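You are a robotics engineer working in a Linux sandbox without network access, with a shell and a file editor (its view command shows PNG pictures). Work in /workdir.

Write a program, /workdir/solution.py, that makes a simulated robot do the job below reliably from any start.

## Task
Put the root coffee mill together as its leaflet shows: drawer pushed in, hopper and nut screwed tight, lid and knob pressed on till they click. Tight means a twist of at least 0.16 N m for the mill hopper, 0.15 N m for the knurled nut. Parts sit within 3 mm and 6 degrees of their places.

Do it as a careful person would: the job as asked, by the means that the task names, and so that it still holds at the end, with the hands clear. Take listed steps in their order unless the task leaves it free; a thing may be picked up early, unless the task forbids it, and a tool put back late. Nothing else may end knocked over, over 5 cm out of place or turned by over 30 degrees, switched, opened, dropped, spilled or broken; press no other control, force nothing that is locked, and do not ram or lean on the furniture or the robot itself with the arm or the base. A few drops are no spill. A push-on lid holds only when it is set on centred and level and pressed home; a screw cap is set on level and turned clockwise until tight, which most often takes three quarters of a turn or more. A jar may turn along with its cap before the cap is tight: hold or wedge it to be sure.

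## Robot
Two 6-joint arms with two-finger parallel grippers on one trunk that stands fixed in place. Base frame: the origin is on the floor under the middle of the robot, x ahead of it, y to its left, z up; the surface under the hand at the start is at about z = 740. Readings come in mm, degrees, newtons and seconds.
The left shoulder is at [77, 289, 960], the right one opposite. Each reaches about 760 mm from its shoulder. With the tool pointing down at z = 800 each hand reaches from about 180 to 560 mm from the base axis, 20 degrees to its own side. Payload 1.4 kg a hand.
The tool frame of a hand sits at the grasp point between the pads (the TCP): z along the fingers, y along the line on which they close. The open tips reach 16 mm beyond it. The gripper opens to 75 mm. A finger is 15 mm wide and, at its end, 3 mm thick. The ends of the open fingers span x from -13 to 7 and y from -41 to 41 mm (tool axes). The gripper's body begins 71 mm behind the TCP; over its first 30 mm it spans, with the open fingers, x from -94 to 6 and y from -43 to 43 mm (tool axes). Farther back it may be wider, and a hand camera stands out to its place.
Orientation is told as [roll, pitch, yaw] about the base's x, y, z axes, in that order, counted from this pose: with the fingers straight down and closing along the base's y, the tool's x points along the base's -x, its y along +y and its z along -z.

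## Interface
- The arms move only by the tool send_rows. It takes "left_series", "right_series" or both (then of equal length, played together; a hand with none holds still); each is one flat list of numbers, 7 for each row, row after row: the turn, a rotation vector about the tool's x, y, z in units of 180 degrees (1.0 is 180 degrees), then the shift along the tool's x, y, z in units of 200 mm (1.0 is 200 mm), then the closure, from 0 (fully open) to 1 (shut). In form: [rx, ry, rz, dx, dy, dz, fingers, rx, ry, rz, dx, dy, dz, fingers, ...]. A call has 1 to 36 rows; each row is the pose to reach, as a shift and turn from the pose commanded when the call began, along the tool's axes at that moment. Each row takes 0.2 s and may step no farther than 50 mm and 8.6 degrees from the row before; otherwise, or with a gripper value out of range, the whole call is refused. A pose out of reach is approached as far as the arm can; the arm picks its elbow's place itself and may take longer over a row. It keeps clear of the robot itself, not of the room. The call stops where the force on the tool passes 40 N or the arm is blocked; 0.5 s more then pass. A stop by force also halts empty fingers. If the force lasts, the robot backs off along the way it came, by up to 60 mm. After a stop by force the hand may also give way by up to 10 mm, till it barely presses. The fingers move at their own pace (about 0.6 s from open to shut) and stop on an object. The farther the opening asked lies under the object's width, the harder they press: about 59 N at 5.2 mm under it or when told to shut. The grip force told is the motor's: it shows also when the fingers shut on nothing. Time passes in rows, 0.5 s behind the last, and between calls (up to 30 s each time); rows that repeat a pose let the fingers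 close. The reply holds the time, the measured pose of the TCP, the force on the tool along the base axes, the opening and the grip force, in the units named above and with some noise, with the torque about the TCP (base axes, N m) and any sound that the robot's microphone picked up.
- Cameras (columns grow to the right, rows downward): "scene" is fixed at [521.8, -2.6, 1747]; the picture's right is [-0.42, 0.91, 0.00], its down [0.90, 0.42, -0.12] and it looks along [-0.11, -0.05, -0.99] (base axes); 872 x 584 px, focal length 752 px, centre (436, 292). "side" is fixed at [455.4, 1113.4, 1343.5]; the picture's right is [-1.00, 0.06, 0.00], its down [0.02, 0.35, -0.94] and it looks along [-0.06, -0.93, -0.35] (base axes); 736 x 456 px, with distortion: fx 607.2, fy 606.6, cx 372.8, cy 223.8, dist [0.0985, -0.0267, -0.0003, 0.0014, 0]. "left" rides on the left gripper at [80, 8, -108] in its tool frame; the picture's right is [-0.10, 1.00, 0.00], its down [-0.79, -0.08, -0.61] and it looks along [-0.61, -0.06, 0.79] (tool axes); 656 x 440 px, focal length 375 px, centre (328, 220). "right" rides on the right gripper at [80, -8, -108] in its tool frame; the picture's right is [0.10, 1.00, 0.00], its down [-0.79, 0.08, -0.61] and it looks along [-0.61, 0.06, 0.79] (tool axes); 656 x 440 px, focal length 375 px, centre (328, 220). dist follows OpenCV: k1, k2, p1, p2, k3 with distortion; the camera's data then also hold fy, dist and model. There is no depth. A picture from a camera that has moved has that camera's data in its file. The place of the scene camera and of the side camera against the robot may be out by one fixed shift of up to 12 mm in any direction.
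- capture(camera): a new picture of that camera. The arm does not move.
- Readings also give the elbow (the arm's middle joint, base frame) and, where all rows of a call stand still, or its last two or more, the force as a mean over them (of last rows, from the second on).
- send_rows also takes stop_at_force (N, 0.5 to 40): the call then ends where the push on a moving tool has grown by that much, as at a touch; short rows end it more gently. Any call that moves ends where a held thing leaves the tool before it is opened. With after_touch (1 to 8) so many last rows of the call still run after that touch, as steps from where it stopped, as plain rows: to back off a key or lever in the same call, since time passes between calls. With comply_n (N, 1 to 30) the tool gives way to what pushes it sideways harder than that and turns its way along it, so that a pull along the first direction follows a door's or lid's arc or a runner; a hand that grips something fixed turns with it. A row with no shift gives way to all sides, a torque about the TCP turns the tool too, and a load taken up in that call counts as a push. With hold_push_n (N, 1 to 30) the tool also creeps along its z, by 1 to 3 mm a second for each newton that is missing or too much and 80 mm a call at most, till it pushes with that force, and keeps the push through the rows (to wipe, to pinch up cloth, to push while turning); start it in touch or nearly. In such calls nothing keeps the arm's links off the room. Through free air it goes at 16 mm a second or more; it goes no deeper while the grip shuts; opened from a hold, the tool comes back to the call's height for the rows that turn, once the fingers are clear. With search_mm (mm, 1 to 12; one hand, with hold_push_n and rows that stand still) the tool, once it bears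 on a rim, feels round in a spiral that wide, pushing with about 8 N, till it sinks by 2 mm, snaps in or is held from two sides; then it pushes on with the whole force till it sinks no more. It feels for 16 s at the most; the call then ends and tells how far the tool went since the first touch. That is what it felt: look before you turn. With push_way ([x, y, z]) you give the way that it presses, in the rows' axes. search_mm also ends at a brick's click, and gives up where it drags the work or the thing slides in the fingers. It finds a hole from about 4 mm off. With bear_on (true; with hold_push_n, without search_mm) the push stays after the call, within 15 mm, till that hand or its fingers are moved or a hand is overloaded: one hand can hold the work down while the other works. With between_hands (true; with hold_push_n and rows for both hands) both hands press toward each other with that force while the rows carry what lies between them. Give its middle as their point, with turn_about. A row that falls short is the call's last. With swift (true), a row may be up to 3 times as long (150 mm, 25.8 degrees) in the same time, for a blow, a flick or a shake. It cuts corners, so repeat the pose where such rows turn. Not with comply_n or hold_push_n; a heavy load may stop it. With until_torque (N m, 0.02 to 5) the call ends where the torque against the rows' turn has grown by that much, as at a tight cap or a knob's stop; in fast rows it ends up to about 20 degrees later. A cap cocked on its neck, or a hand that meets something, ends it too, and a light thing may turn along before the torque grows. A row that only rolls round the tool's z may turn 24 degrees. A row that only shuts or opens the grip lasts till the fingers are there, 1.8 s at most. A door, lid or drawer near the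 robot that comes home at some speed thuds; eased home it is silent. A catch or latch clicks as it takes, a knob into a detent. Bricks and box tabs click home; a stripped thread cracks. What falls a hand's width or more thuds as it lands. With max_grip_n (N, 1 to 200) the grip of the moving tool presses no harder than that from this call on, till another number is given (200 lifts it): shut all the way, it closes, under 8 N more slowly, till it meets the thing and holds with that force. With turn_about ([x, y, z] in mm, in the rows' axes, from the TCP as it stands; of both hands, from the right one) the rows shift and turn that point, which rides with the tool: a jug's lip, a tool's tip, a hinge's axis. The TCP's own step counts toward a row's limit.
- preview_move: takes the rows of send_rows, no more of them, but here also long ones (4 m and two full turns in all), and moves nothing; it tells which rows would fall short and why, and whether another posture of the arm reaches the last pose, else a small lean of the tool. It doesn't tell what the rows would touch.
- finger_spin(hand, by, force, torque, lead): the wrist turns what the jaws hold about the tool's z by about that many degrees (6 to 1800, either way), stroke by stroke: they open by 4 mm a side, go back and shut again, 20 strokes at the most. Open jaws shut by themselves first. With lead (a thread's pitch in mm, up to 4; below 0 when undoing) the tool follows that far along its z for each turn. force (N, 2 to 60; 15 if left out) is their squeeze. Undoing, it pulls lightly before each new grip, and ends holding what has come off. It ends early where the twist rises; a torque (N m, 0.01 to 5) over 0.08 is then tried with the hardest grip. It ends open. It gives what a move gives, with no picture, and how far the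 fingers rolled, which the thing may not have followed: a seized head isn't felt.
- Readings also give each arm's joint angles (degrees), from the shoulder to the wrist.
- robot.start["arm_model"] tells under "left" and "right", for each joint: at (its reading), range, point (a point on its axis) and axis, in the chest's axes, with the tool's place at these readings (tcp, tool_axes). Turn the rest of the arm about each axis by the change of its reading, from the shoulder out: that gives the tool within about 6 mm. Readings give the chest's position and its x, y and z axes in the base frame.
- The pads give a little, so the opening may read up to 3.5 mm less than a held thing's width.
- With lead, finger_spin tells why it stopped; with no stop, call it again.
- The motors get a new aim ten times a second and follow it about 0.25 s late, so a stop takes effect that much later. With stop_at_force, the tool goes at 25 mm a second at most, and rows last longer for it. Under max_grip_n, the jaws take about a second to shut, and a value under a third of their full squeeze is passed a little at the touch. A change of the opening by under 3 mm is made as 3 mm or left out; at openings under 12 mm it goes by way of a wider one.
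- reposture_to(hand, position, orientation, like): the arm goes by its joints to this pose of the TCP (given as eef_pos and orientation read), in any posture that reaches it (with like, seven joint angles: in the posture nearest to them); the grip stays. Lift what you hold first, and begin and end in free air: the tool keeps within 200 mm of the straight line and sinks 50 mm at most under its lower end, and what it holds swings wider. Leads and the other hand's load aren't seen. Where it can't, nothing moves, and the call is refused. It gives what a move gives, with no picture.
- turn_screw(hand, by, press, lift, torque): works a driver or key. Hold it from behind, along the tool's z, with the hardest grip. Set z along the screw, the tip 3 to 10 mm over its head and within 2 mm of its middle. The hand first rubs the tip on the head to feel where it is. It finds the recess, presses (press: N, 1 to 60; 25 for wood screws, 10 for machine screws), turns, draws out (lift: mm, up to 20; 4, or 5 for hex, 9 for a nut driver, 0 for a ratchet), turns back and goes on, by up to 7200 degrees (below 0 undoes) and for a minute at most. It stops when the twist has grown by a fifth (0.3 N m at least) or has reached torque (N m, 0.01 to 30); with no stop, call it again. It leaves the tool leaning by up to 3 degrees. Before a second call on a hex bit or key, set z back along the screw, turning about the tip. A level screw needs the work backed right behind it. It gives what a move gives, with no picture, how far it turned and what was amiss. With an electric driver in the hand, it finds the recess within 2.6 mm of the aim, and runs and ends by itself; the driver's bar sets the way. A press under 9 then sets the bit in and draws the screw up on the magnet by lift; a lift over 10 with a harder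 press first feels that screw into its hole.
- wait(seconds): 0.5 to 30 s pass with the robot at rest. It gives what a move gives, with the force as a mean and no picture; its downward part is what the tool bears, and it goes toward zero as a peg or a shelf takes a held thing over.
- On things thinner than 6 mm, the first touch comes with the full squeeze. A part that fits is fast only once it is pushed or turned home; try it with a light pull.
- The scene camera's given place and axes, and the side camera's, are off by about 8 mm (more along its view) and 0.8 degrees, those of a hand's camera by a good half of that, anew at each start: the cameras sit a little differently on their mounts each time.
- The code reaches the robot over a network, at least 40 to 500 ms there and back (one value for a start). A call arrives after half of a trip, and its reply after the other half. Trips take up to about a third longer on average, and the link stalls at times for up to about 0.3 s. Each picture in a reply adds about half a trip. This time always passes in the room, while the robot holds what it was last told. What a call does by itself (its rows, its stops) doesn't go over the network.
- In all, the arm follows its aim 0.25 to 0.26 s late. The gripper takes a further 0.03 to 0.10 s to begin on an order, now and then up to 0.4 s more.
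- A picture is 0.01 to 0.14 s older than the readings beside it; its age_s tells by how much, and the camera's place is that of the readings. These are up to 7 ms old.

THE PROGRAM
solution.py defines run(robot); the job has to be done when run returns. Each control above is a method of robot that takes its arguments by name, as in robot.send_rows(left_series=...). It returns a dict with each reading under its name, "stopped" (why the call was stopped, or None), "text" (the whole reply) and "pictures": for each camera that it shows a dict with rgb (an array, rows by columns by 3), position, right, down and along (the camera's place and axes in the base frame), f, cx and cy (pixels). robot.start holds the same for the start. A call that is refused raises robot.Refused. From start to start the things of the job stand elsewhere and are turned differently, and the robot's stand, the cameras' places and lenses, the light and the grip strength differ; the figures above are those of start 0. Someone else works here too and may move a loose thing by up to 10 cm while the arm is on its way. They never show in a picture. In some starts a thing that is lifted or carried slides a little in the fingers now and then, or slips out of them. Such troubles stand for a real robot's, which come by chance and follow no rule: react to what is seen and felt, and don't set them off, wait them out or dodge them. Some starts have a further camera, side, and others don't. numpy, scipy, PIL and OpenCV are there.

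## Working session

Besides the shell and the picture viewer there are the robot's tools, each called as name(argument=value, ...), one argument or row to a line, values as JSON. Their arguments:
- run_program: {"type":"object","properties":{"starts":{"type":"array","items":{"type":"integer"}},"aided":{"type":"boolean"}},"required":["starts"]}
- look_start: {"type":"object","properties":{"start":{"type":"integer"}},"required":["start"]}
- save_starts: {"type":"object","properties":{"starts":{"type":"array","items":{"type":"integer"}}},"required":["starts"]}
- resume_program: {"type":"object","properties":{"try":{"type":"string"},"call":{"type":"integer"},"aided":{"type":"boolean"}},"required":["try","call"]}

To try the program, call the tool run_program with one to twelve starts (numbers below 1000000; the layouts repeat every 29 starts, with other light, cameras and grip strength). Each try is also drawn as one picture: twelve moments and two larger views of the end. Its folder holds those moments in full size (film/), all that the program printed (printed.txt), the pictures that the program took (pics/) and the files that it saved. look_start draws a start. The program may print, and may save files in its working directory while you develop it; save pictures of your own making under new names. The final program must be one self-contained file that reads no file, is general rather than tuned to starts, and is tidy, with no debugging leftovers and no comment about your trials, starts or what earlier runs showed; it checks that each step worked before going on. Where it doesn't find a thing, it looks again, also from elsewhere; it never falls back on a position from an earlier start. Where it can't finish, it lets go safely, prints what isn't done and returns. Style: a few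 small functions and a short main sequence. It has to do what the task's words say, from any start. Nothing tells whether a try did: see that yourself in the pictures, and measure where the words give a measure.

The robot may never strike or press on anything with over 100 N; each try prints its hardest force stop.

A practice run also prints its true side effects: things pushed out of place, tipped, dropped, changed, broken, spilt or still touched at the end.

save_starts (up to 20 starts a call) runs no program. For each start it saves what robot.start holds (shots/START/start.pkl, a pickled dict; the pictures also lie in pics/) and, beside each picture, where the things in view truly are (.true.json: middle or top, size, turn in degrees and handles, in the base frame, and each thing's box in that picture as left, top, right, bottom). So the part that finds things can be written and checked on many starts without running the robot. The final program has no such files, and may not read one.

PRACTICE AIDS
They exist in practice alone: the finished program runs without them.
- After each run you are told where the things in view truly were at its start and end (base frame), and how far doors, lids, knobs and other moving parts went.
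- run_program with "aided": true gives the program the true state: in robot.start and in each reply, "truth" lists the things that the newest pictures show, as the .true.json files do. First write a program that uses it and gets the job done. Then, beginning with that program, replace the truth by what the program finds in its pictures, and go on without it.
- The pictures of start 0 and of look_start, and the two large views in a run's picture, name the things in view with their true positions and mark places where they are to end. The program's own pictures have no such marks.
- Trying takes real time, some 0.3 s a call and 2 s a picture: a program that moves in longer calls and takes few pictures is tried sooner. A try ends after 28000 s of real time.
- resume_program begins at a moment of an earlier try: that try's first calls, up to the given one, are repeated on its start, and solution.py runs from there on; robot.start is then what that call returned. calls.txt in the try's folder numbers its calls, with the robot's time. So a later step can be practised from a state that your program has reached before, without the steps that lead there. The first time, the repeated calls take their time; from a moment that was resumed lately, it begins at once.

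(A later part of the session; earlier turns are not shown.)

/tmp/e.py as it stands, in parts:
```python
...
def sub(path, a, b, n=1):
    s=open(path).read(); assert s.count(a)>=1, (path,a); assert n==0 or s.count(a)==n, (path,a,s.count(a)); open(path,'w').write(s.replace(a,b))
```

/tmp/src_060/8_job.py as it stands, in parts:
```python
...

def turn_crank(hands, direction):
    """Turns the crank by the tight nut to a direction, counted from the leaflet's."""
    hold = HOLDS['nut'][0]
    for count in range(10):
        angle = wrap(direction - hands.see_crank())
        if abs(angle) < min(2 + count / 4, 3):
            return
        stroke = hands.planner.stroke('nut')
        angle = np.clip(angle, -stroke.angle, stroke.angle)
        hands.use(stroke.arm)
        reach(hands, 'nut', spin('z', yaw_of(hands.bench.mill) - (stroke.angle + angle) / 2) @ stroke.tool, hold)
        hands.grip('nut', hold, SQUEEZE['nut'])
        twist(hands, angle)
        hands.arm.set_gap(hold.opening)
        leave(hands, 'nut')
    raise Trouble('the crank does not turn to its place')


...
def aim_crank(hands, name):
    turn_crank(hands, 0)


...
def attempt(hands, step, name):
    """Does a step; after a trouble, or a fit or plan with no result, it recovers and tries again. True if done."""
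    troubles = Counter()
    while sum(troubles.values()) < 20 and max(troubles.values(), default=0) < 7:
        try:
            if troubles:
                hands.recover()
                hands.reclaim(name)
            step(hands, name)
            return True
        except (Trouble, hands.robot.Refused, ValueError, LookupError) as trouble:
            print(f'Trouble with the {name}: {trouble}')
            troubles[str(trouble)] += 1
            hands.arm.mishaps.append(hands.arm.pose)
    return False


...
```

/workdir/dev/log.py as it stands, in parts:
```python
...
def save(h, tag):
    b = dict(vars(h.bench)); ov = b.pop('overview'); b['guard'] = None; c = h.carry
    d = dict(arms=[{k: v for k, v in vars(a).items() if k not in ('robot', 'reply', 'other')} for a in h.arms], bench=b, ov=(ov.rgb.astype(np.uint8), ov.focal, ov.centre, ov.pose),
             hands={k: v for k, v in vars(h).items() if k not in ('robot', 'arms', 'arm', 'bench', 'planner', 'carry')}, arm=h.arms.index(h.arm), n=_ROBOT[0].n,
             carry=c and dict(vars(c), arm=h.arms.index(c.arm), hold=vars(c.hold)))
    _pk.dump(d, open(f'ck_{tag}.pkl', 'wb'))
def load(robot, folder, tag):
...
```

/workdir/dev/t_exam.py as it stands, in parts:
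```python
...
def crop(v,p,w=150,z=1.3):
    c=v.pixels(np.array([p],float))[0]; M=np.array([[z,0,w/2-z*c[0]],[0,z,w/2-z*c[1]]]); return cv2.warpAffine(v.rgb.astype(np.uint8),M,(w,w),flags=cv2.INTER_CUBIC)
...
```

```bash
cd /workdir; ls runs/060_start334/pics | grep scene.png | tr '\n' ' '; tail -3 runs/060_start334/calls.txt; python3 - <<'E'
from PIL import Image, ImageDraw
import json,numpy as np
W=Image.new('RGB',(1920,1300)); W.paste(Image.open('/tmp/ends.png'),(0,0))
for i,n in enumerate(('007','270','316','652')):
    f=f'/workdir/runs/060_start339/pics/{n}_scene'
    c=json.load(open(f+'.json')); p=np.array([230,-150,750.])-c['position']
    z=p@c['along']; u,v=c['cx']+c['f']*(p@c['right'])/z, c['cy']+c['f']*(p@c['down'])/z
    m=Image.open(f+'.png').convert('RGB').crop((int(u-120),int(v-100),int(u+120),int(v+100))).resize((480,400),Image.LANCZOS)
    ImageDraw.Draw(m).text((5,5),'339 '+n,fill='yellow'); W.paste(m,(480*i,900))
W.save('/tmp/a.png')
E
```

```text
000_scene.png 007_scene.png 427_scene.png 767_scene.png 778_scene.png 818_scene.png 823_scene.png 760 2310.2 s capture
761 2318.3 s send_rows
762 2318.7 s capture
```

View /tmp/a.png

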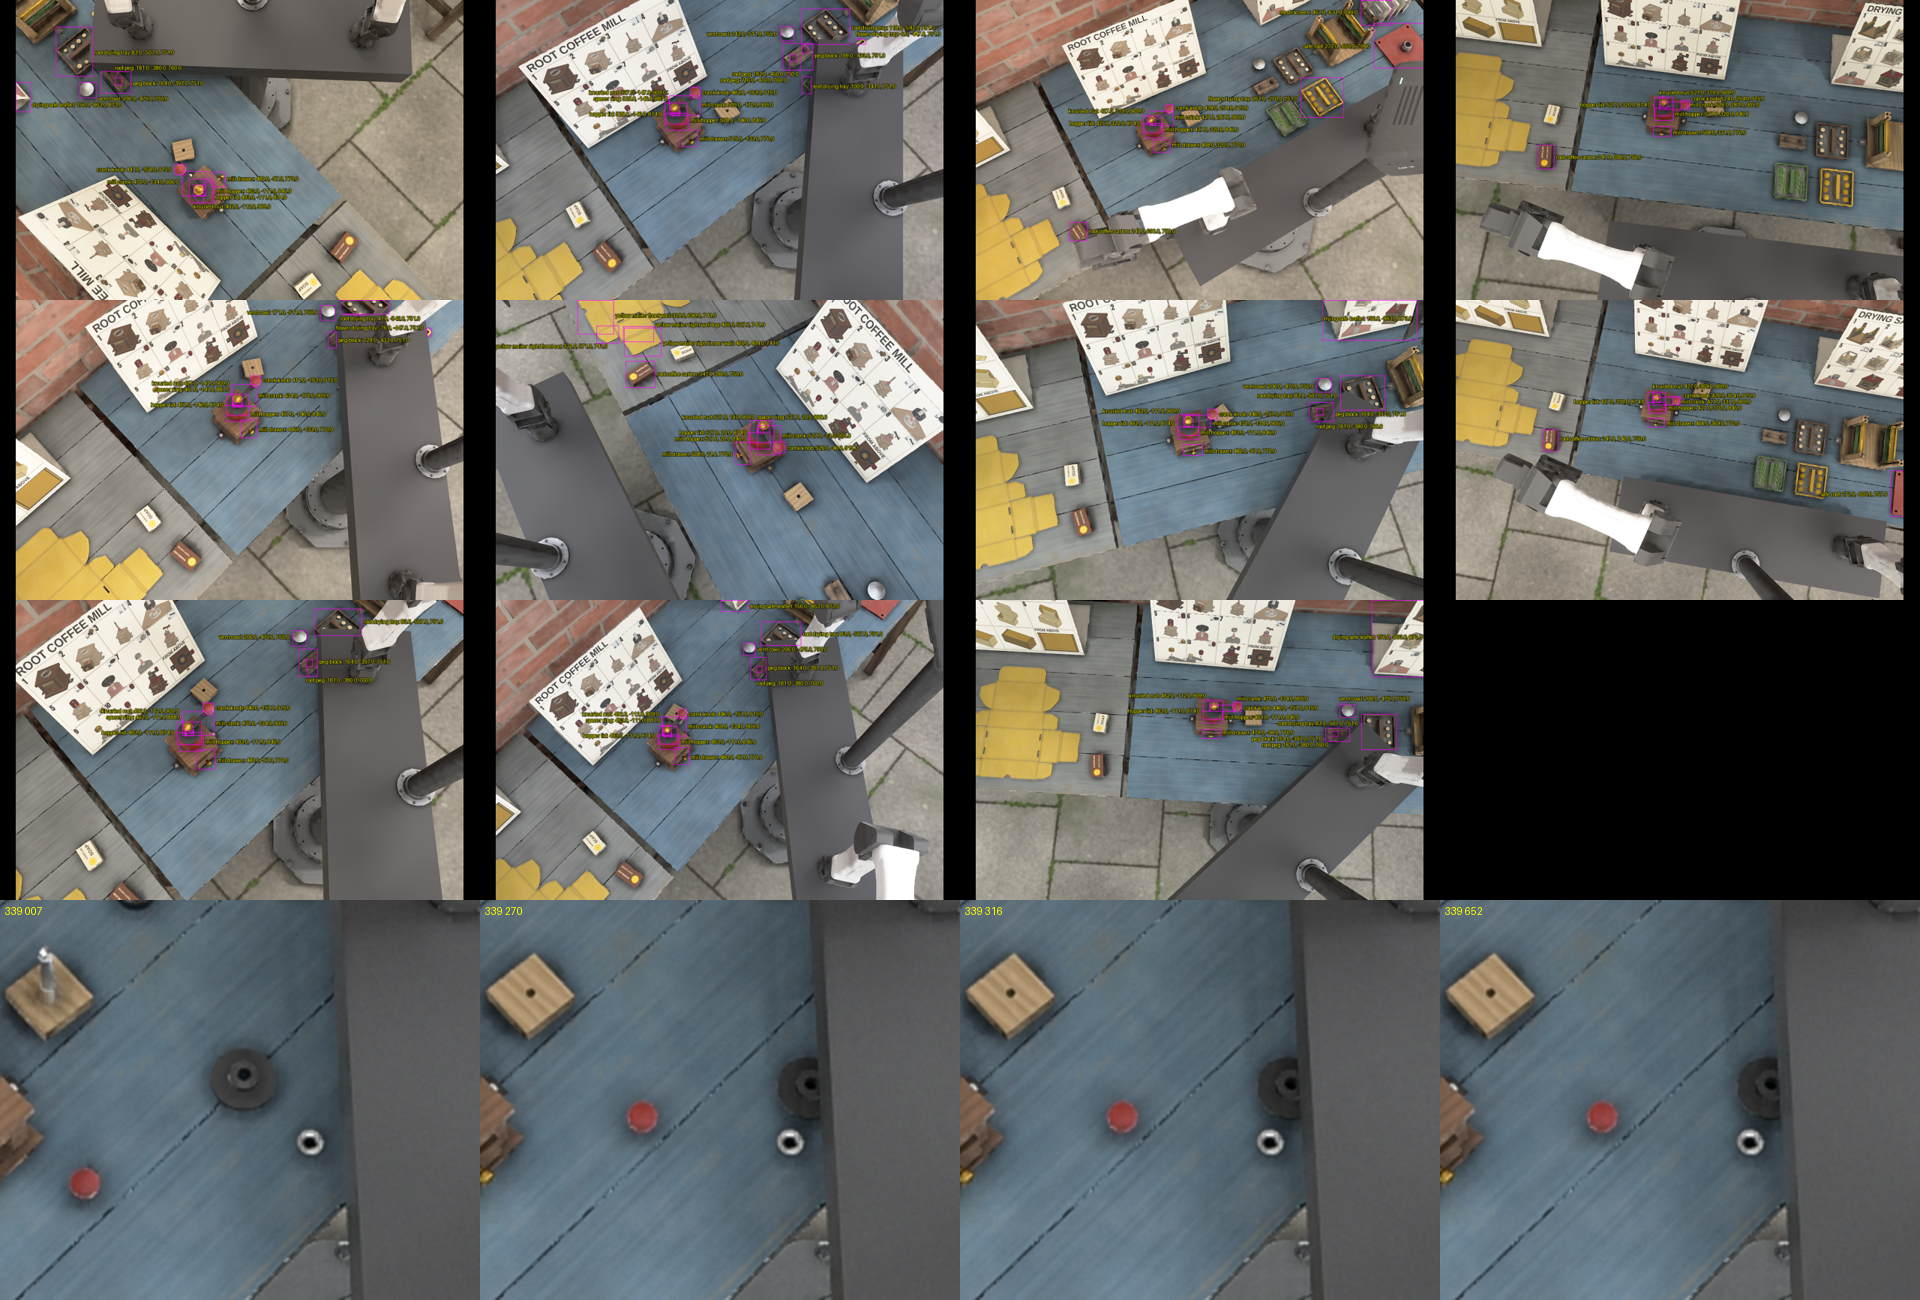

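```bash
cd /workdir; cat > /tmp/ed2.py <<'E'
import sys; sys.path.insert(0,'/tmp')
from e import sub
J='src/8_job.py'
sub(J,'''def turn_crank(hands, direction):
    """Turns the crank by the tight nut to a direction, counted from the leaflet's."""''','''def turn_crank(hands, direction, within=3):
    """Turns the crank by the tight nut to a direction, counted from the leaflet's; each go may miss a little more."""''')
sub(J,'''min(2 + count / 4, 3)''','''min(within + count / 4, 3)''')
sub(J,'''    turn_crank(hands, 0)
''','''    turn_crank(hands, 0, within=1.2)
''')
sub(J,'''    troubles = Counter()
    while sum(troubles.values()) < 20 and max(troubles.values(), default=0) < 7:
''','''    troubles, knocks = Counter(), 0
    while sum(troubles.values()) < 20 and max(troubles.values(), default=0) < 7 and knocks < 4:
''')
sub(J,'''            troubles[str(trouble)] += 1
''','''            troubles[str(trouble)] += 1
            knocks += 'force on the tool' in str(trouble)
''')
E
python3 /tmp/ed2.py && dev/build.sh && diff /tmp/sol_060.py solution.py; cp solution.py /tmp/sol_061.py; python3 -c "import solution; print('ok')"; awk 'length>125' solution.py | wc -l
```

```text
2337,2338c2337,2338
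< def turn_crank(hands, direction):
<     """Turns the crank by the tight nut to a direction, counted from the leaflet's."""
---
> def turn_crank(hands, direction, within=3):
>     """Turns the crank by the tight nut to a direction, counted from the leaflet's; each go may miss a little more."""
2342c2342
<         if abs(angle) < min(2 + count / 4, 3):
---
>         if abs(angle) < min(within + count / 4, 3):
2363c2363
<     turn_crank(hands, 0)
---
>     turn_crank(hands, 0, within=1.2)
2372,2373c2372,2373
<     troubles = Counter()
<     while sum(troubles.values()) < 20 and max(troubles.values(), default=0) < 7:
---
>     troubles, knocks = Counter(), 0
>     while sum(troubles.values()) < 20 and max(troubles.values(), default=0) < 7 and knocks < 4:
2382a2383
>             knocks += 'force on the tool' in str(trouble)
ok
0
```

run_program(
  starts=[379,384,389,394,399,404,409,414,419,424],
  aided=false,
)

```text
start 379: the program ran to its end; ended at 2366 s after 772 calls; force stops 0; side effects: none; picture: runs/061_start379/film.png
truly, at the start (base frame, mm): mill drawer middle [594.0, 237.0, 758.0], turned 114.0 degrees; burr spindle middle [535.0, -161.0, 794.0], turned -94.0 degrees; ring burr middle [461.0, 129.0, 748.0], turned 80.0 degrees; spacer ring middle [599.0, -144.0, 744.0], turned -40.0 degrees; mill crank middle [433.0, -212.0, 753.0], turned 153.0 degrees; mill hopper middle [379.0, 152.0, 765.0], turned 7.0 degrees; hopper lid middle [359.0, 22.0, 749.0], turned 76.0 degrees; knurled nut middle [571.0, 118.0, 748.0], turned 138.0 degrees; crank knob middle [390.0, -68.0, 754.0], turned 150.0 degrees; leaf drying tray middle [362.0, -420.0, 751.0], turned -90.0 degrees; root coffee carton middle [347.0, 390.0, 750.0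], turned 7.0 degrees; yellow mailer right front ear middle [322.0, 571.0, 741.0], turned to -0.0 degrees (shut 90.0, open 0.0); flower drying tray middle [362.0, -570.0, 751.0], turned -90.0 degrees; yellow mailer right inner wall middle [405.0, 494.0, 741.0], turned to 0.0 degrees (shut 90.0, open 0.0); yellow mailer right wall top middle [405.0, 527.0, 741.0], turned to 0.0 degrees (shut 90.0, open 0.0); yellow mailer right outer wall middle [405.0, 561.0, 741.0], turned to -0.0 degrees (shut 90.0, open 0.0)
truly, at the end (base frame, mm): mill drawer middle [508.0, 20.0, 770.0], turned -90.0 degrees; burr spindle middle [527.0, 20.0, 856.0], turned -7.0 degrees; ring burr middle [527.0, 20.0, 828.0], turned 65.0 degrees; spacer ring middle [527.0, 20.0, 887.0], turned -19.0 degrees; mill crank middle [528.0, -13.0, 905.0], turned -89.0 degrees; mill hopper middle [527.0, 20.0, 845.0], turned 130.0 degrees; hopper lid middle [527.0, 20.0, 874.0], turned 91.0 degrees; knurled nut middle [527.0, 19.0, 909.0], turned 154.0 degrees; crank knob middle [528.0, -46.0, 915.0], turned -177.0 degrees; yellow mailer right front ear middle [322.0, 571.0, 741.0], turned to -0.0 degrees (shut 90.0, open 0.0); flower drying tray middle [362.0, -570.0, 751.0], turned -90.0 degrees; leaf drying tray middle [362.0, -420.0, 751.0], turned -90.0 degrees; yellow mailer front wall middle [321.0, 690.0, 741.0], turned to 0.0 degrees (shut 90.0, open 0.0); root coffee carton middle [347.0, 390.0, 750.0], turned 7.0 degrees; yellow mailer right wall top middle [405.0, 527.0, 741.0], turned to 0.0 degrees (shut 90.0, open 0.0); yellow mailer right outer wall middle [405.0, 561.0, 741.0], turned to -0.0 degrees (shut 90.0, open 0.0)
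truly, parts that move: yellow mailer right front ear turns from 90 (shut) to 0 (open) degrees: -0 at the start, -0 to -0 on the way, -0 at the end; yellow mailer right inner wall turns from 90 (shut) to 0 (open) degrees: 0 at the start, 0 to 0 on the way, 0 at the end; yellow mailer right wall top turns from 90 (shut) to 0 (open) degrees: 0 at the start, 0 to 0 on the way, 0 at the end; yellow mailer right outer wall turns from 90 (shut) to 0 (open) degrees: -0 at the start, -0 to -0 on the way, -0 at the end; yellow mailer front wall turns from 90 (shut) to 0 (open) degrees: 0 at the start, 0 to 0 on the way, 0 at the end; yellow mailer right back ear turns from 90 (shut) to 0 (open) degrees: 0 at the start, 0 to 0 on the way, 0 at the end; yellow mailer right lid wing turns from 90 (shut) to 0 (open) degrees: 0 at the start, 0 to 0 on the way, 0 at the end
Trouble with the nut: the left arm did not arrive: stopped in row 8 (left hand): the held thing left the tool; the commanded pose is now the measured one
The mill is put together.

start 384: the program ran to its end; ended at 2737 s after 858 calls; force stops 0; side effects: none; picture: runs/061_start384/film.png
truly, at the start (base frame, mm): mill drawer middle [427.0, -162.0, 758.0], turned -10.0 degrees; burr spindle middle [474.0, -268.0, 794.0], turned -166.0 degrees; ring burr middle [543.0, 6.0, 748.0], turned -86.0 degrees; spacer ring middle [672.0, -116.0, 744.0], turned -37.0 degrees; mill crank middle [518.0, 131.0, 753.0], turned -25.0 degrees; mill hopper middle [654.0, 17.0, 765.0], turned -94.0 degrees; hopper lid middle [363.0, -300.0, 749.0], turned -169.0 degrees; knurled nut middle [284.0, -32.0, 748.0], turned -166.0 degrees; crank knob middle [439.0, 67.0, 754.0], turned 171.0 degrees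; vent cowl middle [277.0, -475.0, 755.0], turned -135.0 degrees; roof peg middle [218.0, -414.0, 760.0], turned -135.0 degrees; roof peg middle [252.0, -380.0, 760.0], turned -135.0 degrees; root drying tray middle [153.0, -507.0, 751.0], turned -135.0 degrees; peg block middle [235.0, -397.0, 751.0], turned -135.0 degrees; leaf drying tray middle [136.0, -305.0, 751.0], turned -135.0 degrees; flower drying tray middle [30.0, -412.0, 751.0], turned -135.0 degrees
truly, at the end (base frame, mm): mill drawer middle [551.0, -97.0, 770.0], turned -135.0 degrees; burr spindle middle [563.0, -111.0, 856.0], turned 37.0 degrees; ring burr middle [564.0, -110.0, 828.0], turned -89.0 degrees; spacer ring middle [563.0, -111.0, 887.0], turned -64.0 degrees; mill crank middle [540.0, -134.0, 905.0], turned -135.0 degrees; mill hopper middle [564.0, -111.0, 845.0], turned 15.0 degrees; hopper lid middle [564.0, -111.0, 874.0], turned -148.0 degrees; knurled nut middle [563.0, -112.0, 909.0], turned -55.0 degrees; crank knob middle [516.0, -157.0, 915.0], turned 141.0 degrees; root drying tray middle [153.0, -507.0, 751.0], turned -135.0 degrees; roof peg middle [218.0, -414.0, 760.0], turned -135.0 degrees; flower drying tray middle [30.0, -412.0, 751.0], turned -135.0 degrees; vent cowl middle [277.0, -475.0, 755.0], turned -135.0 degrees; peg block middle [235.0, -397.0, 751.0], turned -135.0 degrees; roof peg middle [252.0, -380.0, 760.0], turned -135.0 degrees; leaf drying tray middle [136.0, -305.0, 751.0], turned -135.0 degrees
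truly, parts that move: yellow mailer right inner wall turns from 90 (shut) to 0 (open) degrees: 0 at the start, 0 to 0 on the way, 0 at the end; yellow mailer right wall top turns from 90 (shut) to 0 (open) degrees: 0 at the start, 0 to 0 on the way, 0 at the end
Trouble with the lid: the right arm did not arrive: stopped in row 6 (right hand): the held thing left the tool; the commanded pose is now the measured one
Trouble with the spacer: the fingers missed the spacer
The mill is put together.

start 389: the program ran to its end; ended at 2400 s after 795 calls; force stops 0; side effects: none; picture: runs/061_start389/film.png
truly, at the start (base frame, mm): mill drawer middle [389.0, -23.0, 758.0], turned 102.0 degrees; burr spindle middle [552.0, -108.0, 794.0], turned -74.0 degrees; ring burr middle [545.0, 163.0, 748.0], turned 53.0 degrees; spacer ring middle [647.0, -139.0, 744.0], turned 38.0 degrees; mill crank middle [440.0, -155.0, 753.0], turned 89.0 degrees; mill hopper middle [356.0, 147.0, 765.0], turned -138.0 degrees; hopper lid middle [325.0, -158.0, 749.0], turned 52.0 degrees; knurled nut middle [418.0, 242.0, 748.0], turned -169.0 degrees; crank knob middle [260.0, 21.0, 754.0], turned 130.0 degrees; spindle block middle [552.0, -108.0, 748.0], turned -74.0 degrees; leaf drying tray middle [362.0, -420.0, 751.0], turned -90.0 degrees; roof peg middle [497.0, -391.0, 760.0], turned -90.0 degrees; peg block middle [497.0, -415.0, 751.0], turned -90.0 degrees; root coffee carton middle [347.0, 390.0, 750.0], turned 7.0 degrees; roof peg middle [497.0, -439.0, 760.0], turned -90.0 degrees
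truly, at the end (base frame, mm): mill drawer middle [508.0, 19.0, 770.0], turned -90.0 degrees; burr spindle middle [527.0, 19.0, 856.0], turned 171.0 degrees; ring burr middle [527.0, 20.0, 828.0], turned 41.0 degrees; spacer ring middle [527.0, 20.0, 887.0], turned 60.0 degrees; mill crank middle [526.0, -13.0, 905.0], turned -91.0 degrees; mill hopper middle [527.0, 20.0, 845.0], turned 0.0 degrees; hopper lid middle [527.0, 20.0, 874.0], turned 48.0 degrees; knurled nut middle [527.0, 19.0, 909.0], turned 28.0 degrees; crank knob middle [526.0, -46.0, 915.0], turned 112.0 degrees; yellow mailer right front ear middle [322.0, 571.0, 741.0], turned to -0.0 degrees (shut 90.0, open 0.0); flower drying tray middle [362.0, -570.0, 751.0], turned -90.0 degrees; yellow mailer front wall middle [321.0, 690.0, 741.0], turned to 0.0 degrees (shut 90.0, open 0.0); root coffee carton middle [347.0, 390.0, 750.0], turned 7.0 degrees; leaf drying tray middle [362.0, -420.0, 751.0], turned -90.0 degrees; yellow mailer right wall top middle [405.0, 527.0, 741.0], turned to 0.0 degrees (shut 90.0, open 0.0); yellow mailer right outer wall middle [405.0, 561.0, 741.0], turned to -0.0 degrees (shut 90.0, open 0.0)
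truly, parts that move: yellow mailer right front ear turns from 90 (shut) to 0 (open) degrees: -0 at the start, -0 to -0 on the way, -0 at the end; yellow mailer front wall turns from 90 (shut) to 0 (open) degrees: 0 at the start, 0 to 0 on the way, 0 at the end; yellow mailer right wall top turns from 90 (shut) to 0 (open) degrees: 0 at the start, 0 to 0 on the way, 0 at the end; yellow mailer right outer wall turns from 90 (shut) to 0 (open) degrees: -0 at the start, -0 to -0 on the way, -0 at the end; yellow mailer right inner wall turns from 90 (shut) to 0 (open) degrees: 0 at the start, 0 to 0 on the way, 0 at the end; yellow mailer right back ear turns from 90 (shut) to 0 (open) degrees: 0 at the start, 0 to 0 on the way, 0 at the end
Trouble with the drawer: the right arm did not arrive: stopped in row 14 (right hand): the held thing left the tool; the commanded pose is now the measured one
Trouble with the lid: the left arm did not arrive: stopped in row 7 (left hand): the held thing left the tool; the commanded pose is now the measured one
Trouble with the crank: the right arm did not arrive: stopped in row 8 (right hand): the held thing left the tool; the commanded pose is now the measured one
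The mill is put together.

start 394: the program ran to its end; ended at 2043 s after 658 calls; force stops 0; side effects: none; picture: runs/061_start394/film.png
truly, at the start (base frame, mm): mill drawer middle [522.0, 336.0, 758.0], turned 95.0 degrees; burr spindle middle [339.0, 283.0, 794.0], turned -93.0 degrees; ring burr middle [469.0, 253.0, 748.0], turned -56.0 degrees; spacer ring middle [318.0, 402.0, 744.0], turned -137.0 degrees; mill crank middle [323.0, 115.0, 753.0], turned 178.0 degrees; mill hopper middle [351.0, 607.0, 765.0], turned -56.0 degrees; hopper lid middle [243.0, 455.0, 749.0], turned 0.0 degrees; knurled nut middle [346.0, 495.0, 748.0], turned 79.0 degrees; crank knob middle [541.0, 503.0, 754.0], turned 61.0 degrees; root drying tray middle [417.0, -150.0, 751.0], turned -90.0 degrees; flower drying tray middle [262.0, -170.0, 751.0], turned -90.0 degrees; mesh screen middle [457.0, -531.0, 799.0], turned 0.0 degrees; roof peg middle [397.0, -39.0, 760.0], turned -90.0 degrees; spindle block middle [339.0, 283.0, 748.0], turned -93.0 degrees; vent cowl middle [482.0, -40.0, 755.0], turned -90.0 degrees; safe roof middle [272.0, -555.0, 757.0], turned -90.0 degrees
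truly, at the end (base frame, mm): mill drawer middle [408.0, 420.0, 770.0], turned -90.0 degrees; burr spindle middle [427.0, 420.0, 856.0], turned -8.0 degrees; ring burr middle [427.0, 420.0, 828.0], turned -41.0 degrees; spacer ring middle [427.0, 420.0, 887.0], turned 157.0 degrees; mill crank middle [427.0, 387.0, 905.0], turned -90.0 degrees; mill hopper middle [427.0, 420.0, 845.0], turned 53.0 degrees; hopper lid middle [427.0, 420.0, 874.0], turned -60.0 degrees; knurled nut middle [427.0, 419.0, 909.0], turned 162.0 degrees; crank knob middle [427.0, 354.0, 915.0], turned 76.0 degrees; safe roof middle [272.0, -555.0, 757.0], turned -90.0 degrees; root coffee carton middle [247.0, 790.0, 750.0], turned 7.0 degrees; mesh screen middle [457.0, -531.0, 799.0], turned 0.0 degrees
truly, parts that move: yellow mailer right inner wall turns from 90 (shut) to 0 (open) degrees: 0 at the start, 0 to 0 on the way, 0 at the end; yellow mailer right wall top turns from 90 (shut) to 0 (open) degrees: 0 at the start, 0 to 0 on the way, 0 at the end; yellow mailer right outer wall turns from 90 (shut) to 0 (open) degrees: -0 at the start, -0 to -0 on the way, -0 at the end
Trouble with the drawer: the left arm did not arrive: stopped in row 7 (left hand): the held thing left the tool; the commanded pose is now the measured one
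Trouble with the drawer: the left hand is held up
The mill is put together.

start 399: the program ran to its end; ended at 2264 s after 812 calls; force stops 0; side effects: none; picture: runs/061_start399/film.png
truly, at the start (base frame, mm): mill drawer middle [434.0, 115.0, 758.0], turned 168.0 degrees; burr spindle middle [623.0, -198.0, 794.0], turned -106.0 degrees; ring burr middle [541.0, 91.0, 748.0], turned -75.0 degrees; spacer ring middle [355.0, -146.0, 744.0], turned -119.0 degrees; mill crank middle [377.0, -75.0, 753.0], turned 29.0 degrees; mill hopper middle [656.0, 50.0, 765.0], turned 97.0 degrees; hopper lid middle [487.0, -159.0, 749.0], turned 20.0 degrees; knurled nut middle [711.0, 164.0, 748.0], turned -143.0 degrees; crank knob middle [480.0, -30.0, 754.0], turned 122.0 degrees; yellow mailer right front ear middle [372.0, 521.0, 741.0], turned to -0.0 degrees (shut 90.0, open 0.0); root coffee carton middle [397.0, 340.0, 750.0], turned 7.0 degrees; yellow mailer right inner wall middle [455.0, 444.0, 741.0], turned to 0.0 degrees (shut 90.0, open 0.0); yellow mailer right wall top middle [455.0, 477.0, 741.0], turned to 0.0 degrees (shut 90.0, open 0.0); yellow mailer right outer wall middle [455.0, 511.0, 741.0], turned to -0.0 degrees (shut 90.0, open 0.0); yellow mailer front wall middle [371.0, 640.0, 741.0], turned to 0.0 degrees (shut 90.0, open 0.0); yellow mailer middle [455.0, 640.0, 741.0], turned -90.0 degrees
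truly, at the end (base frame, mm): mill drawer middle [558.0, -30.0, 770.0], turned -90.0 degrees; burr spindle middle [577.0, -30.0, 856.0], turned 174.0 degrees; ring burr middle [578.0, -30.0, 828.0], turned -75.0 degrees; spacer ring middle [577.0, -31.0, 887.0], turned -97.0 degrees; mill crank middle [577.0, -63.0, 905.0], turned -89.0 degrees; mill hopper middle [577.0, -30.0, 845.0], turned -115.0 degrees; hopper lid middle [577.0, -30.0, 874.0], turned 38.0 degrees; knurled nut middle [577.0, -31.0, 909.0], turned 154.0 degrees; crank knob middle [578.0, -96.0, 915.0], turned -161.0 degrees; leaf drying tray middle [412.0, -470.0, 751.0], turned -90.0 degrees; flower drying tray middle [412.0, -620.0, 751.0], turned -90.0 degrees; root coffee carton middle [397.0, 340.0, 750.0], turned 7.0 degrees
truly, parts that move: yellow mailer right front ear turns from 90 (shut) to 0 (open) degrees: -0 at the start, -0 to -0 on the way, -0 at the end; yellow mailer right inner wall turns from 90 (shut) to 0 (open) degrees: 0 at the start, 0 to 0 on the way, 0 at the end; yellow mailer right wall top turns from 90 (shut) to 0 (open) degrees: 0 at the start, 0 to 0 on the way, 0 at the end; yellow mailer right outer wall turns from 90 (shut) to 0 (open) degrees: -0 at the start, -0 to -0 on the way, -0 at the end; yellow mailer front wall turns from 90 (shut) to 0 (open) degrees: 0 at the start, 0 to 0 on the way, 0 at the end; yellow mailer right back ear turns from 90 (shut) to 0 (open) degrees: 0 at the start, 0 to 0 on the way, 0 at the end; yellow mailer right lid wing turns from 90 (shut) to 0 (open) degrees: 0 at the start, 0 to 0 on the way, 0 at the end
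The mill is put together.

start 404: the program ran to its end; ended at 1890 s after 619 calls; force stops 0; side effects: none; picture: runs/061_start404/film.png
truly, at the start (base frame, mm): mill drawer middle [294.0, -131.0, 758.0], turned 161.0 degrees; burr spindle middle [440.0, -324.0, 794.0], turned -101.0 degrees; ring burr middle [203.0, -221.0, 748.0], turned -22.0 degrees; spacer ring middle [604.0, -110.0, 744.0], turned 137.0 degrees; mill crank middle [327.0, 0.0, 753.0], turned 161.0 degrees; mill hopper middle [569.0, 13.0, 765.0], turned -4.0 degrees; hopper lid middle [507.0, -260.0, 749.0], turned 113.0 degrees; knurled nut middle [427.0, -33.0, 748.0], turned -14.0 degrees; crank knob middle [460.0, 198.0, 754.0], turned -2.0 degrees; spindle block middle [440.0, -324.0, 748.0], turned -101.0 degrees; roof peg middle [146.0, -416.0, 760.0], turned -135.0 degrees; peg block middle [129.0, -433.0, 751.0], turned -135.0 degrees; vent cowl middle [171.0, -511.0, 755.0], turned -135.0 degrees; coffee mill leaflet middle [666.0, -325.0, 873.0], turned -133.0 degrees; leaf drying tray middle [30.0, -341.0, 751.0], turned -135.0 degrees
truly, at the end (base frame, mm): mill drawer middle [444.0, -134.0, 770.0], turned -135.0 degrees; burr spindle middle [457.0, -147.0, 856.0], turned 129.0 degrees; ring burr middle [458.0, -146.0, 828.0], turned -117.0 degrees; spacer ring middle [457.0, -146.0, 887.0], turned 102.0 degrees; mill crank middle [434.0, -170.0, 905.0], turned -134.0 degrees; mill hopper middle [457.0, -146.0, 845.0], turned 134.0 degrees; hopper lid middle [457.0, -146.0, 874.0], turned 127.0 degrees; knurled nut middle [457.0, -147.0, 909.0], turned -118.0 degrees; crank knob middle [411.0, -194.0, 915.0], turned 61.0 degrees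; vent cowl middle [171.0, -511.0, 755.0], turned -135.0 degrees; roof peg middle [146.0, -416.0, 760.0], turned -135.0 degrees; root drying tray middle [47.0, -542.0, 751.0], turned -135.0 degrees; peg block middle [129.0, -433.0, 751.0], turned -135.0 degrees; leaf drying tray middle [30.0, -341.0, 751.0], turned -135.0 degrees; flower drying tray middle [-76.0, -447.0, 751.0], turned -135.0 degrees; drying safe leaflet middle [121.0, -899.0, 873.0], turned -135.0 degrees
truly, parts that move: yellow mailer right inner wall turns from 90 (shut) to 0 (open) degrees: 0 at the start, 0 to 0 on the way, 0 at the end; yellow mailer right wall top turns from 90 (shut) to 0 (open) degrees: 0 at the start, 0 to 0 on the way, 0 at the end; yellow mailer right outer wall turns from 90 (shut) to 0 (open) degrees: -0 at the start, -0 to -0 on the way, -0 at the end; yellow mailer right back ear turns from 90 (shut) to 0 (open) degrees: 0 at the start, 0 to 0 on the way, 0 at the end; yellow mailer right lid wing turns from 90 (shut) to 0 (open) degrees: 0 at the start, 0 to 0 on the way, 0 at the end; yellow mailer right front ear turns from 90 (shut) to 0 (open) degrees: -0 at the start, -0 to -0 on the way, -0 at the end
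Trouble with the burr: the right arm did not arrive: stopped in row 18 (right hand): the held thing left the tool; the commanded pose is now the measured one
Trouble with the burr: the right arm did not arrive: stopped in row 7 (right hand): the held thing left the tool; the commanded pose is now the measured one
The mill is put together.

start 409: the program ran to its end; ended at 2038 s after 637 calls; force stops 0; side effects: none; picture: runs/061_start409/film.png
truly, at the start (base frame, mm): mill drawer middle [576.0, 80.0, 758.0], turned -179.0 degrees; burr spindle middle [497.0, -313.0, 794.0], turned -143.0 degrees; ring burr middle [437.0, -264.0, 748.0], turned 63.0 degrees; spacer ring middle [313.0, -37.0, 744.0], turned 108.0 degrees; mill crank middle [290.0, -202.0, 753.0], turned -73.0 degrees; mill hopper middle [666.0, -25.0, 765.0], turned 133.0 degrees; hopper lid middle [323.0, -309.0, 749.0], turned -169.0 degrees; knurled nut middle [407.0, -61.0, 748.0], turned 39.0 degrees; crank knob middle [482.0, 12.0, 754.0], turned -104.0 degrees; roof peg middle [216.0, -416.0, 760.0], turned -135.0 degrees; peg block middle [199.0, -433.0, 751.0], turned -135.0 degrees; roof peg middle [182.0, -450.0, 760.0], turned -135.0 degrees; leaf drying tray middle [100.0, -341.0, 751.0], turned -135.0 degrees; spindle block middle [497.0, -313.0, 748.0], turned -143.0 degrees; vent cowl middle [242.0, -511.0, 755.0], turned -135.0 degrees; root drying tray middle [118.0, -542.0, 751.0], turned -135.0 degrees
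truly, at the end (base frame, mm): mill drawer middle [516.0, -132.0, 770.0], turned -135.0 degrees; burr spindle middle [528.0, -146.0, 856.0], turned -138.0 degrees; ring burr middle [529.0, -146.0, 828.0], turned 81.0 degrees; spacer ring middle [528.0, -146.0, 887.0], turned 77.0 degrees; mill crank middle [505.0, -170.0, 905.0], turned -134.0 degrees; mill hopper middle [528.0, -146.0, 845.0], turned -70.0 degrees; hopper lid middle [528.0, -146.0, 874.0], turned -76.0 degrees; knurled nut middle [527.0, -147.0, 909.0], turned -2.0 degrees; crank knob middle [482.0, -193.0, 915.0], turned -133.0 degrees; roof peg middle [182.0, -450.0, 760.0], turned -135.0 degrees; root drying tray middle [118.0, -542.0, 751.0], turned -135.0 degrees; roof peg middle [216.0, -416.0, 760.0], turned -135.0 degrees; vent cowl middle [242.0, -511.0, 755.0], turned -135.0 degrees; peg block middle [199.0, -433.0, 751.0], turned -135.0 degrees; flower drying tray middle [-6.0, -447.0, 751.0], turned -135.0 degrees; leaf drying tray middle [100.0, -341.0, 751.0], turned -135.0 degrees
truly, parts that move: yellow mailer right inner wall turns from 90 (shut) to 0 (open) degrees: 0 at the start, 0 to 0 on the way, 0 at the end; yellow mailer right wall top turns from 90 (shut) to 0 (open) degrees: 0 at the start, 0 to 0 on the way, 0 at the end; yellow mailer right back ear turns from 90 (shut) to 0 (open) degrees: 0 at the start, 0 to 0 on the way, 0 at the end
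The mill is put together.

start 414: the program ran to its end; ended at 1970 s after 717 calls; force stops 0; side effects: none; picture: runs/061_start414/film.png
truly, at the start (base frame, mm): mill drawer middle [511.0, 97.0, 758.0], turned 46.0 degrees; burr spindle middle [423.0, -150.0, 794.0], turned -164.0 degrees; ring burr middle [485.0, -316.0, 748.0], turned 98.0 degrees; spacer ring middle [387.0, -255.0, 744.0], turned 42.0 degrees; mill crank middle [443.0, 32.0, 753.0], turned -54.0 degrees; mill hopper middle [672.0, -91.0, 765.0], turned 130.0 degrees; hopper lid middle [357.0, -8.0, 749.0], turned -66.0 degrees; knurled nut middle [649.0, 47.0, 748.0], turned 9.0 degrees; crank knob middle [608.0, 160.0, 754.0], turned 120.0 degrees; spindle block middle [423.0, -150.0, 748.0], turned -164.0 degrees; roof peg middle [216.0, -345.0, 760.0], turned -135.0 degrees; leaf drying tray middle [100.0, -270.0, 751.0], turned -135.0 degrees; peg block middle [199.0, -362.0, 751.0], turned -135.0 degrees; roof peg middle [182.0, -379.0, 760.0], turned -135.0 degrees; vent cowl middle [242.0, -440.0, 755.0], turned -135.0 degrees
truly, at the end (base frame, mm): mill drawer middle [515.0, -62.0, 770.0], turned -135.0 degrees; burr spindle middle [528.0, -76.0, 856.0], turned -142.0 degrees; ring burr middle [528.0, -75.0, 828.0], turned 153.0 degrees; spacer ring middle [528.0, -76.0, 887.0], turned 60.0 degrees; mill crank middle [505.0, -99.0, 905.0], turned -135.0 degrees; mill hopper middle [528.0, -76.0, 845.0], turned -106.0 degrees; hopper lid middle [528.0, -76.0, 874.0], turned -79.0 degrees; knurled nut middle [528.0, -76.0, 909.0], turned 2.0 degrees; crank knob middle [482.0, -123.0, 915.0], turned 152.0 degrees; root drying tray middle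 [118.0, -472.0, 751.0], turned -135.0 degrees; roof peg middle [182.0, -379.0, 760.0], turned -135.0 degrees; vent cowl middle [242.0, -440.0, 755.0], turned -135.0 degrees; roof peg middle [216.0, -345.0, 760.0], turned -135.0 degrees; peg block middle [199.0, -362.0, 751.0], turned -135.0 degrees; drying safe leaflet middle [191.0, -828.0, 873.0], turned -135.0 degrees; leaf drying tray middle [100.0, -270.0, 751.0], turned -135.0 degrees
truly, parts that move: yellow mailer right inner wall turns from 90 (shut) to 0 (open) degrees: 0 at the start, 0 to 0 on the way, 0 at the end; yellow mailer right wall top turns from 90 (shut) to 0 (open) degrees: 0 at the start, 0 to 0 on the way, 0 at the end; yellow mailer right outer wall turns from 90 (shut) to 0 (open) degrees: -0 at the start, -0 to -0 on the way, -0 at the end
Trouble with the burr: the right arm did not arrive: stopped in row 8 (right hand): the held thing left the tool; the commanded pose is now the measured one
The mill is put together.

start 419: the program ran to its end; ended at 2136 s after 695 calls; force stops 0; side effects: none; picture: runs/061_start419/film.png
truly, at the start (base frame, mm): mill drawer middle [556.0, 115.0, 758.0], turned -55.0 degrees; burr spindle middle [388.0, -169.0, 794.0], turned -137.0 degrees; ring burr middle [435.0, -247.0, 748.0], turned 114.0 degrees; spacer ring middle [293.0, -234.0, 744.0], turned -64.0 degrees; mill crank middle [228.0, -123.0, 753.0], turned 74.0 degrees; mill hopper middle [656.0, 58.0, 765.0], turned 172.0 degrees; hopper lid middle [345.0, 1.0, 749.0], turned 14.0 degrees; knurled nut middle [398.0, -94.0, 748.0], turned -137.0 degrees; crank knob middle [618.0, -87.0, 754.0], turned 18.0 degrees; spindle block middle [388.0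, -169.0, 748.0], turned -137.0 degrees; roof peg middle [216.0, -345.0, 760.0], turned -135.0 degrees; peg block middle [199.0, -362.0, 751.0], turned -135.0 degrees; roof peg middle [182.0, -379.0, 760.0], turned -135.0 degrees; leaf drying tray middle [100.0, -270.0, 751.0], turned -135.0 degrees; vent cowl middle [242.0, -440.0, 755.0], turned -135.0 degrees; root drying tray middle [118.0, -472.0, 751.0], turned -135.0 degrees
truly, at the end (base frame, mm): mill drawer middle [516.0, -62.0, 770.0], turned -135.0 degrees; burr spindle middle [528.0, -76.0, 856.0], turned -141.0 degrees; ring burr middle [528.0, -75.0, 828.0], turned 132.0 degrees; spacer ring middle [528.0, -76.0, 887.0], turned -117.0 degrees; mill crank middle [505.0, -99.0, 905.0], turned -135.0 degrees; mill hopper middle [528.0, -76.0, 845.0], turned -76.0 degrees; hopper lid middle [528.0, -76.0, 874.0], turned -1.0 degrees; knurled nut middle [528.0, -76.0, 909.0], turned -93.0 degrees; crank knob middle [482.0, -123.0, 915.0], turned -27.0 degrees; root drying tray middle [118.0, -472.0, 751.0], turned -135.0 degrees; roof peg middle [182.0, -379.0, 760.0], turned -135.0 degrees; vent cowl middle [242.0, -440.0, 755.0], turned -135.0 degrees; peg block middle [199.0, -362.0, 751.0], turned -135.0 degrees; roof peg middle [216.0, -345.0, 760.0], turned -135.0 degrees; drying safe leaflet middle [191.0, -828.0, 873.0], turned -135.0 degrees; leaf drying tray middle [100.0, -270.0, 751.0], turned -135.0 degrees
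truly, parts that move: yellow mailer right inner wall turns from 90 (shut) to 0 (open) degrees: 0 at the start, 0 to 0 on the way, 0 at the end
The mill is put together.

start 424: the program ran to its end; ended at 2023 s after 628 calls; force stops 0; side effects: none; picture: runs/061_start424/film.png
truly, at the start (base frame, mm): mill drawer middle [631.0, 57.0, 758.0], turned 45.0 degrees; burr spindle middle [423.0, -307.0, 794.0], turned -146.0 degrees; ring burr middle [448.0, -41.0, 748.0], turned -3.0 degrees; spacer ring middle [225.0, -143.0, 744.0], turned 5.0 degrees; mill crank middle [382.0, -110.0, 753.0], turned 156.0 degrees; mill hopper middle [754.0, -90.0, 765.0], turned -67.0 degrees; hopper lid middle [558.0, -255.0, 749.0], turned -131.0 degrees; knurled nut middle [548.0, 44.0, 748.0], turned 167.0 degrees; crank knob middle [408.0, 64.0, 754.0], turned 79.0 degrees; spindle block middle [423.0, -307.0, 748.0], turned -146.0 degrees; roof peg middle [216.0, -416.0, 760.0], turned -135.0 degrees; leaf drying tray middle [100.0, -341.0, 751.0], turned -135.0 degrees; peg block middle [199.0, -433.0, 751.0], turned -135.0 degrees; roof peg middle [182.0, -450.0, 760.0], turned -135.0 degrees; vent cowl middle [242.0, -511.0, 755.0], turned -135.0 degrees
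truly, at the end (base frame, mm): mill drawer middle [516.0, -132.0, 770.0], turned -135.0 degrees; burr spindle middle [528.0, -147.0, 856.0], turned -143.0 degrees; ring burr middle [528.0, -146.0, 828.0], turned -33.0 degrees; spacer ring middle [528.0, -146.0, 887.0], turned -76.0 degrees; mill crank middle [505.0, -169.0, 905.0], turned -136.0 degrees; mill hopper middle [528.0, -146.0, 845.0], turned 53.0 degrees; hopper lid middle [528.0, -146.0, 874.0], turned -160.0 degrees; knurled nut middle [528.0, -147.0, 909.0], turned -150.0 degrees; crank knob middle [481.0, -192.0, 915.0], turned 50.0 degrees; roof peg middle [182.0, -450.0, 760.0], turned -135.0 degrees; root drying tray middle [118.0, -542.0, 751.0], turned -135.0 degrees; vent cowl middle [242.0, -511.0, 755.0], turned -135.0 degrees; roof peg middle [216.0, -416.0, 760.0], turned -135.0 degrees; peg block middle [199.0, -433.0, 751.0], turned -135.0 degrees; flower drying tray middle [-6.0, -447.0, 751.0], turned -135.0 degrees; leaf drying tray middle [100.0, -341.0, 751.0], turned -135.0 degrees
truly, parts that move: yellow mailer right inner wall turns from 90 (shut) to 0 (open) degrees: 0 at the start, 0 to 0 on the way, 0 at the end; yellow mailer right wall top turns from 90 (shut) to 0 (open) degrees: 0 at the start, 0 to 0 on the way, 0 at the end; yellow mailer right outer wall turns from 90 (shut) to 0 (open) degrees: -0 at the start, -0 to -0 on the way, -0 at the end; yellow mailer right lid wing turns from 90 (shut) to 0 (open) degrees: 0 at the start, 0 to 0 on the way, 0 at the end; yellow mailer right back ear turns from 90 (shut) to 0 (open) degrees: 0 at the start, 0 to 0 on the way, 0 at the end
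The mill is put together.
```

```bash
cd /workdir; cmp solution.py runs/061_start424/solution.py && echo "solution.py is the file that was run"; grep -c "open(\|pickle\|dbg\|truth" solution.py; grep -h -c "held thing left" runs/061_start*/printed.txt | tr '\n' ' '; echo; grep -h "Trouble" runs/061_start*/printed.txt | grep -v "held thing left"; python3 - <<'E'
from PIL import Image
ims=[Image.open(f'/workdir/runs/061_start{s}/film.png').crop((0,600,640,1000)).resize((480,300)) for s in range(379,425,5)]
W=Image.new('RGB',(1920,900))
for i,m in enumerate(ims): W.paste(m,(480*(i%4),300*(i//4)))
W.save('/tmp/a.png')
E
```

```text
solution.py is the file that was run
0
1 1 3 1 0 2 0 1 0 0 
Trouble with the spacer: the fingers missed the spacer
Trouble with the drawer: the left hand is held up
```

View /tmp/a.png

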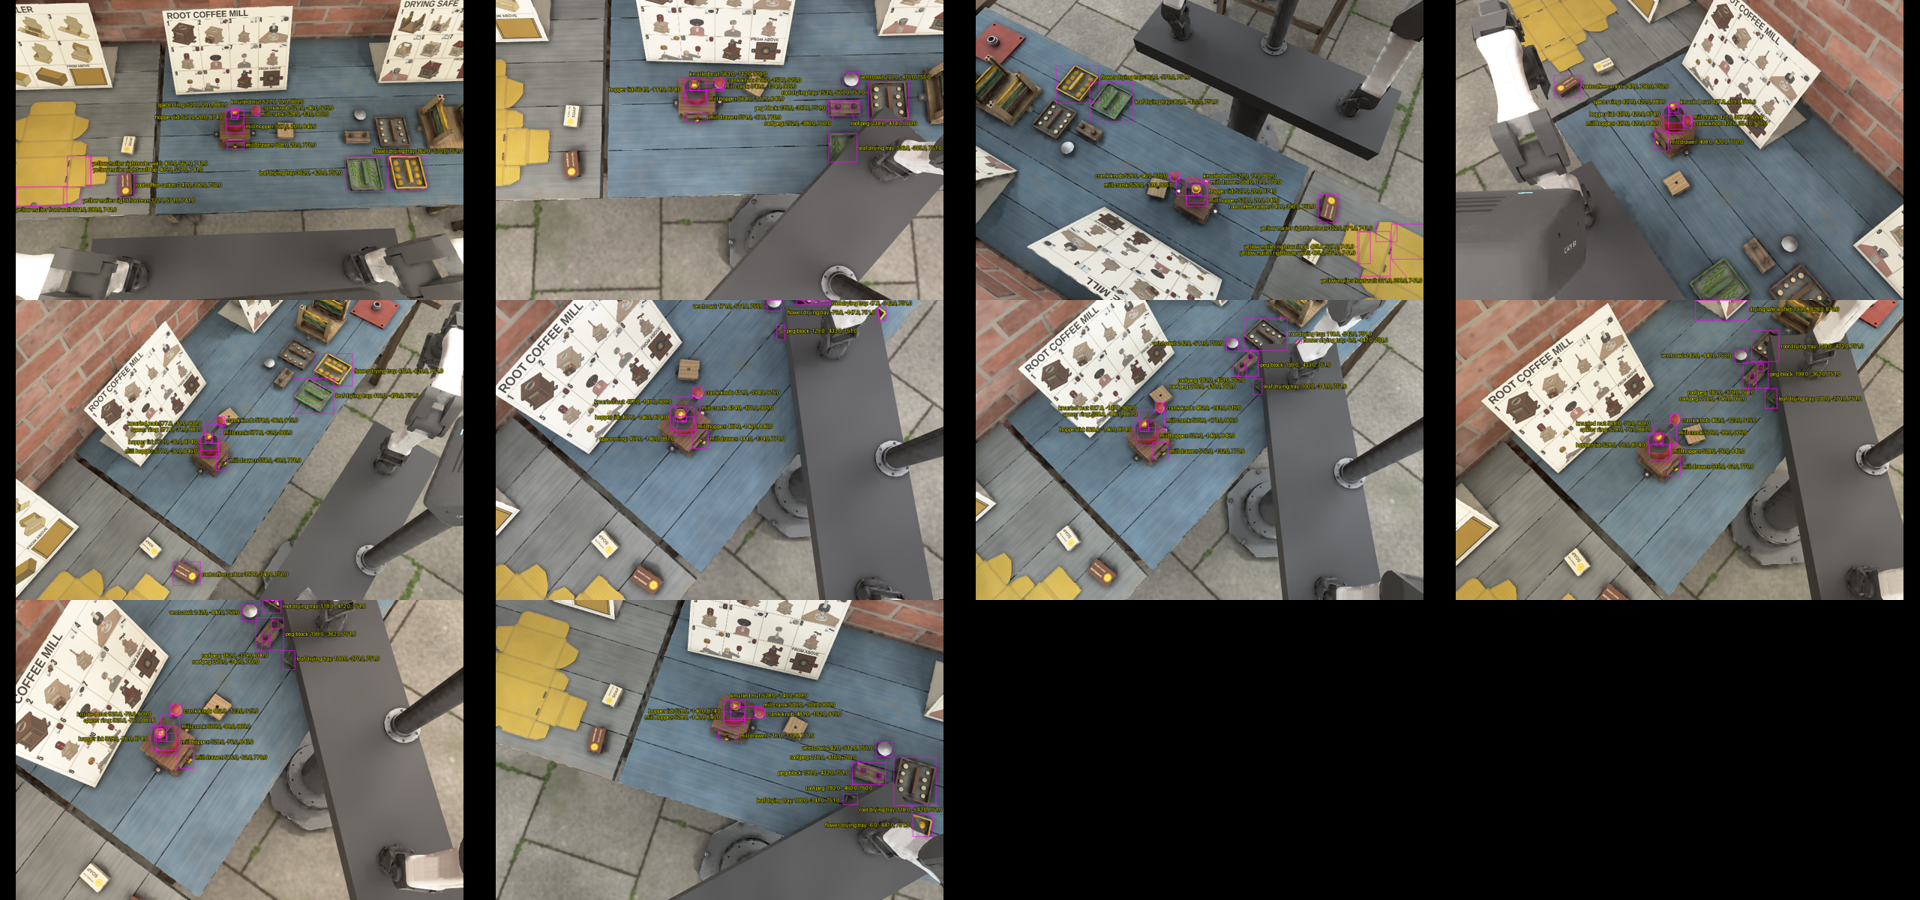

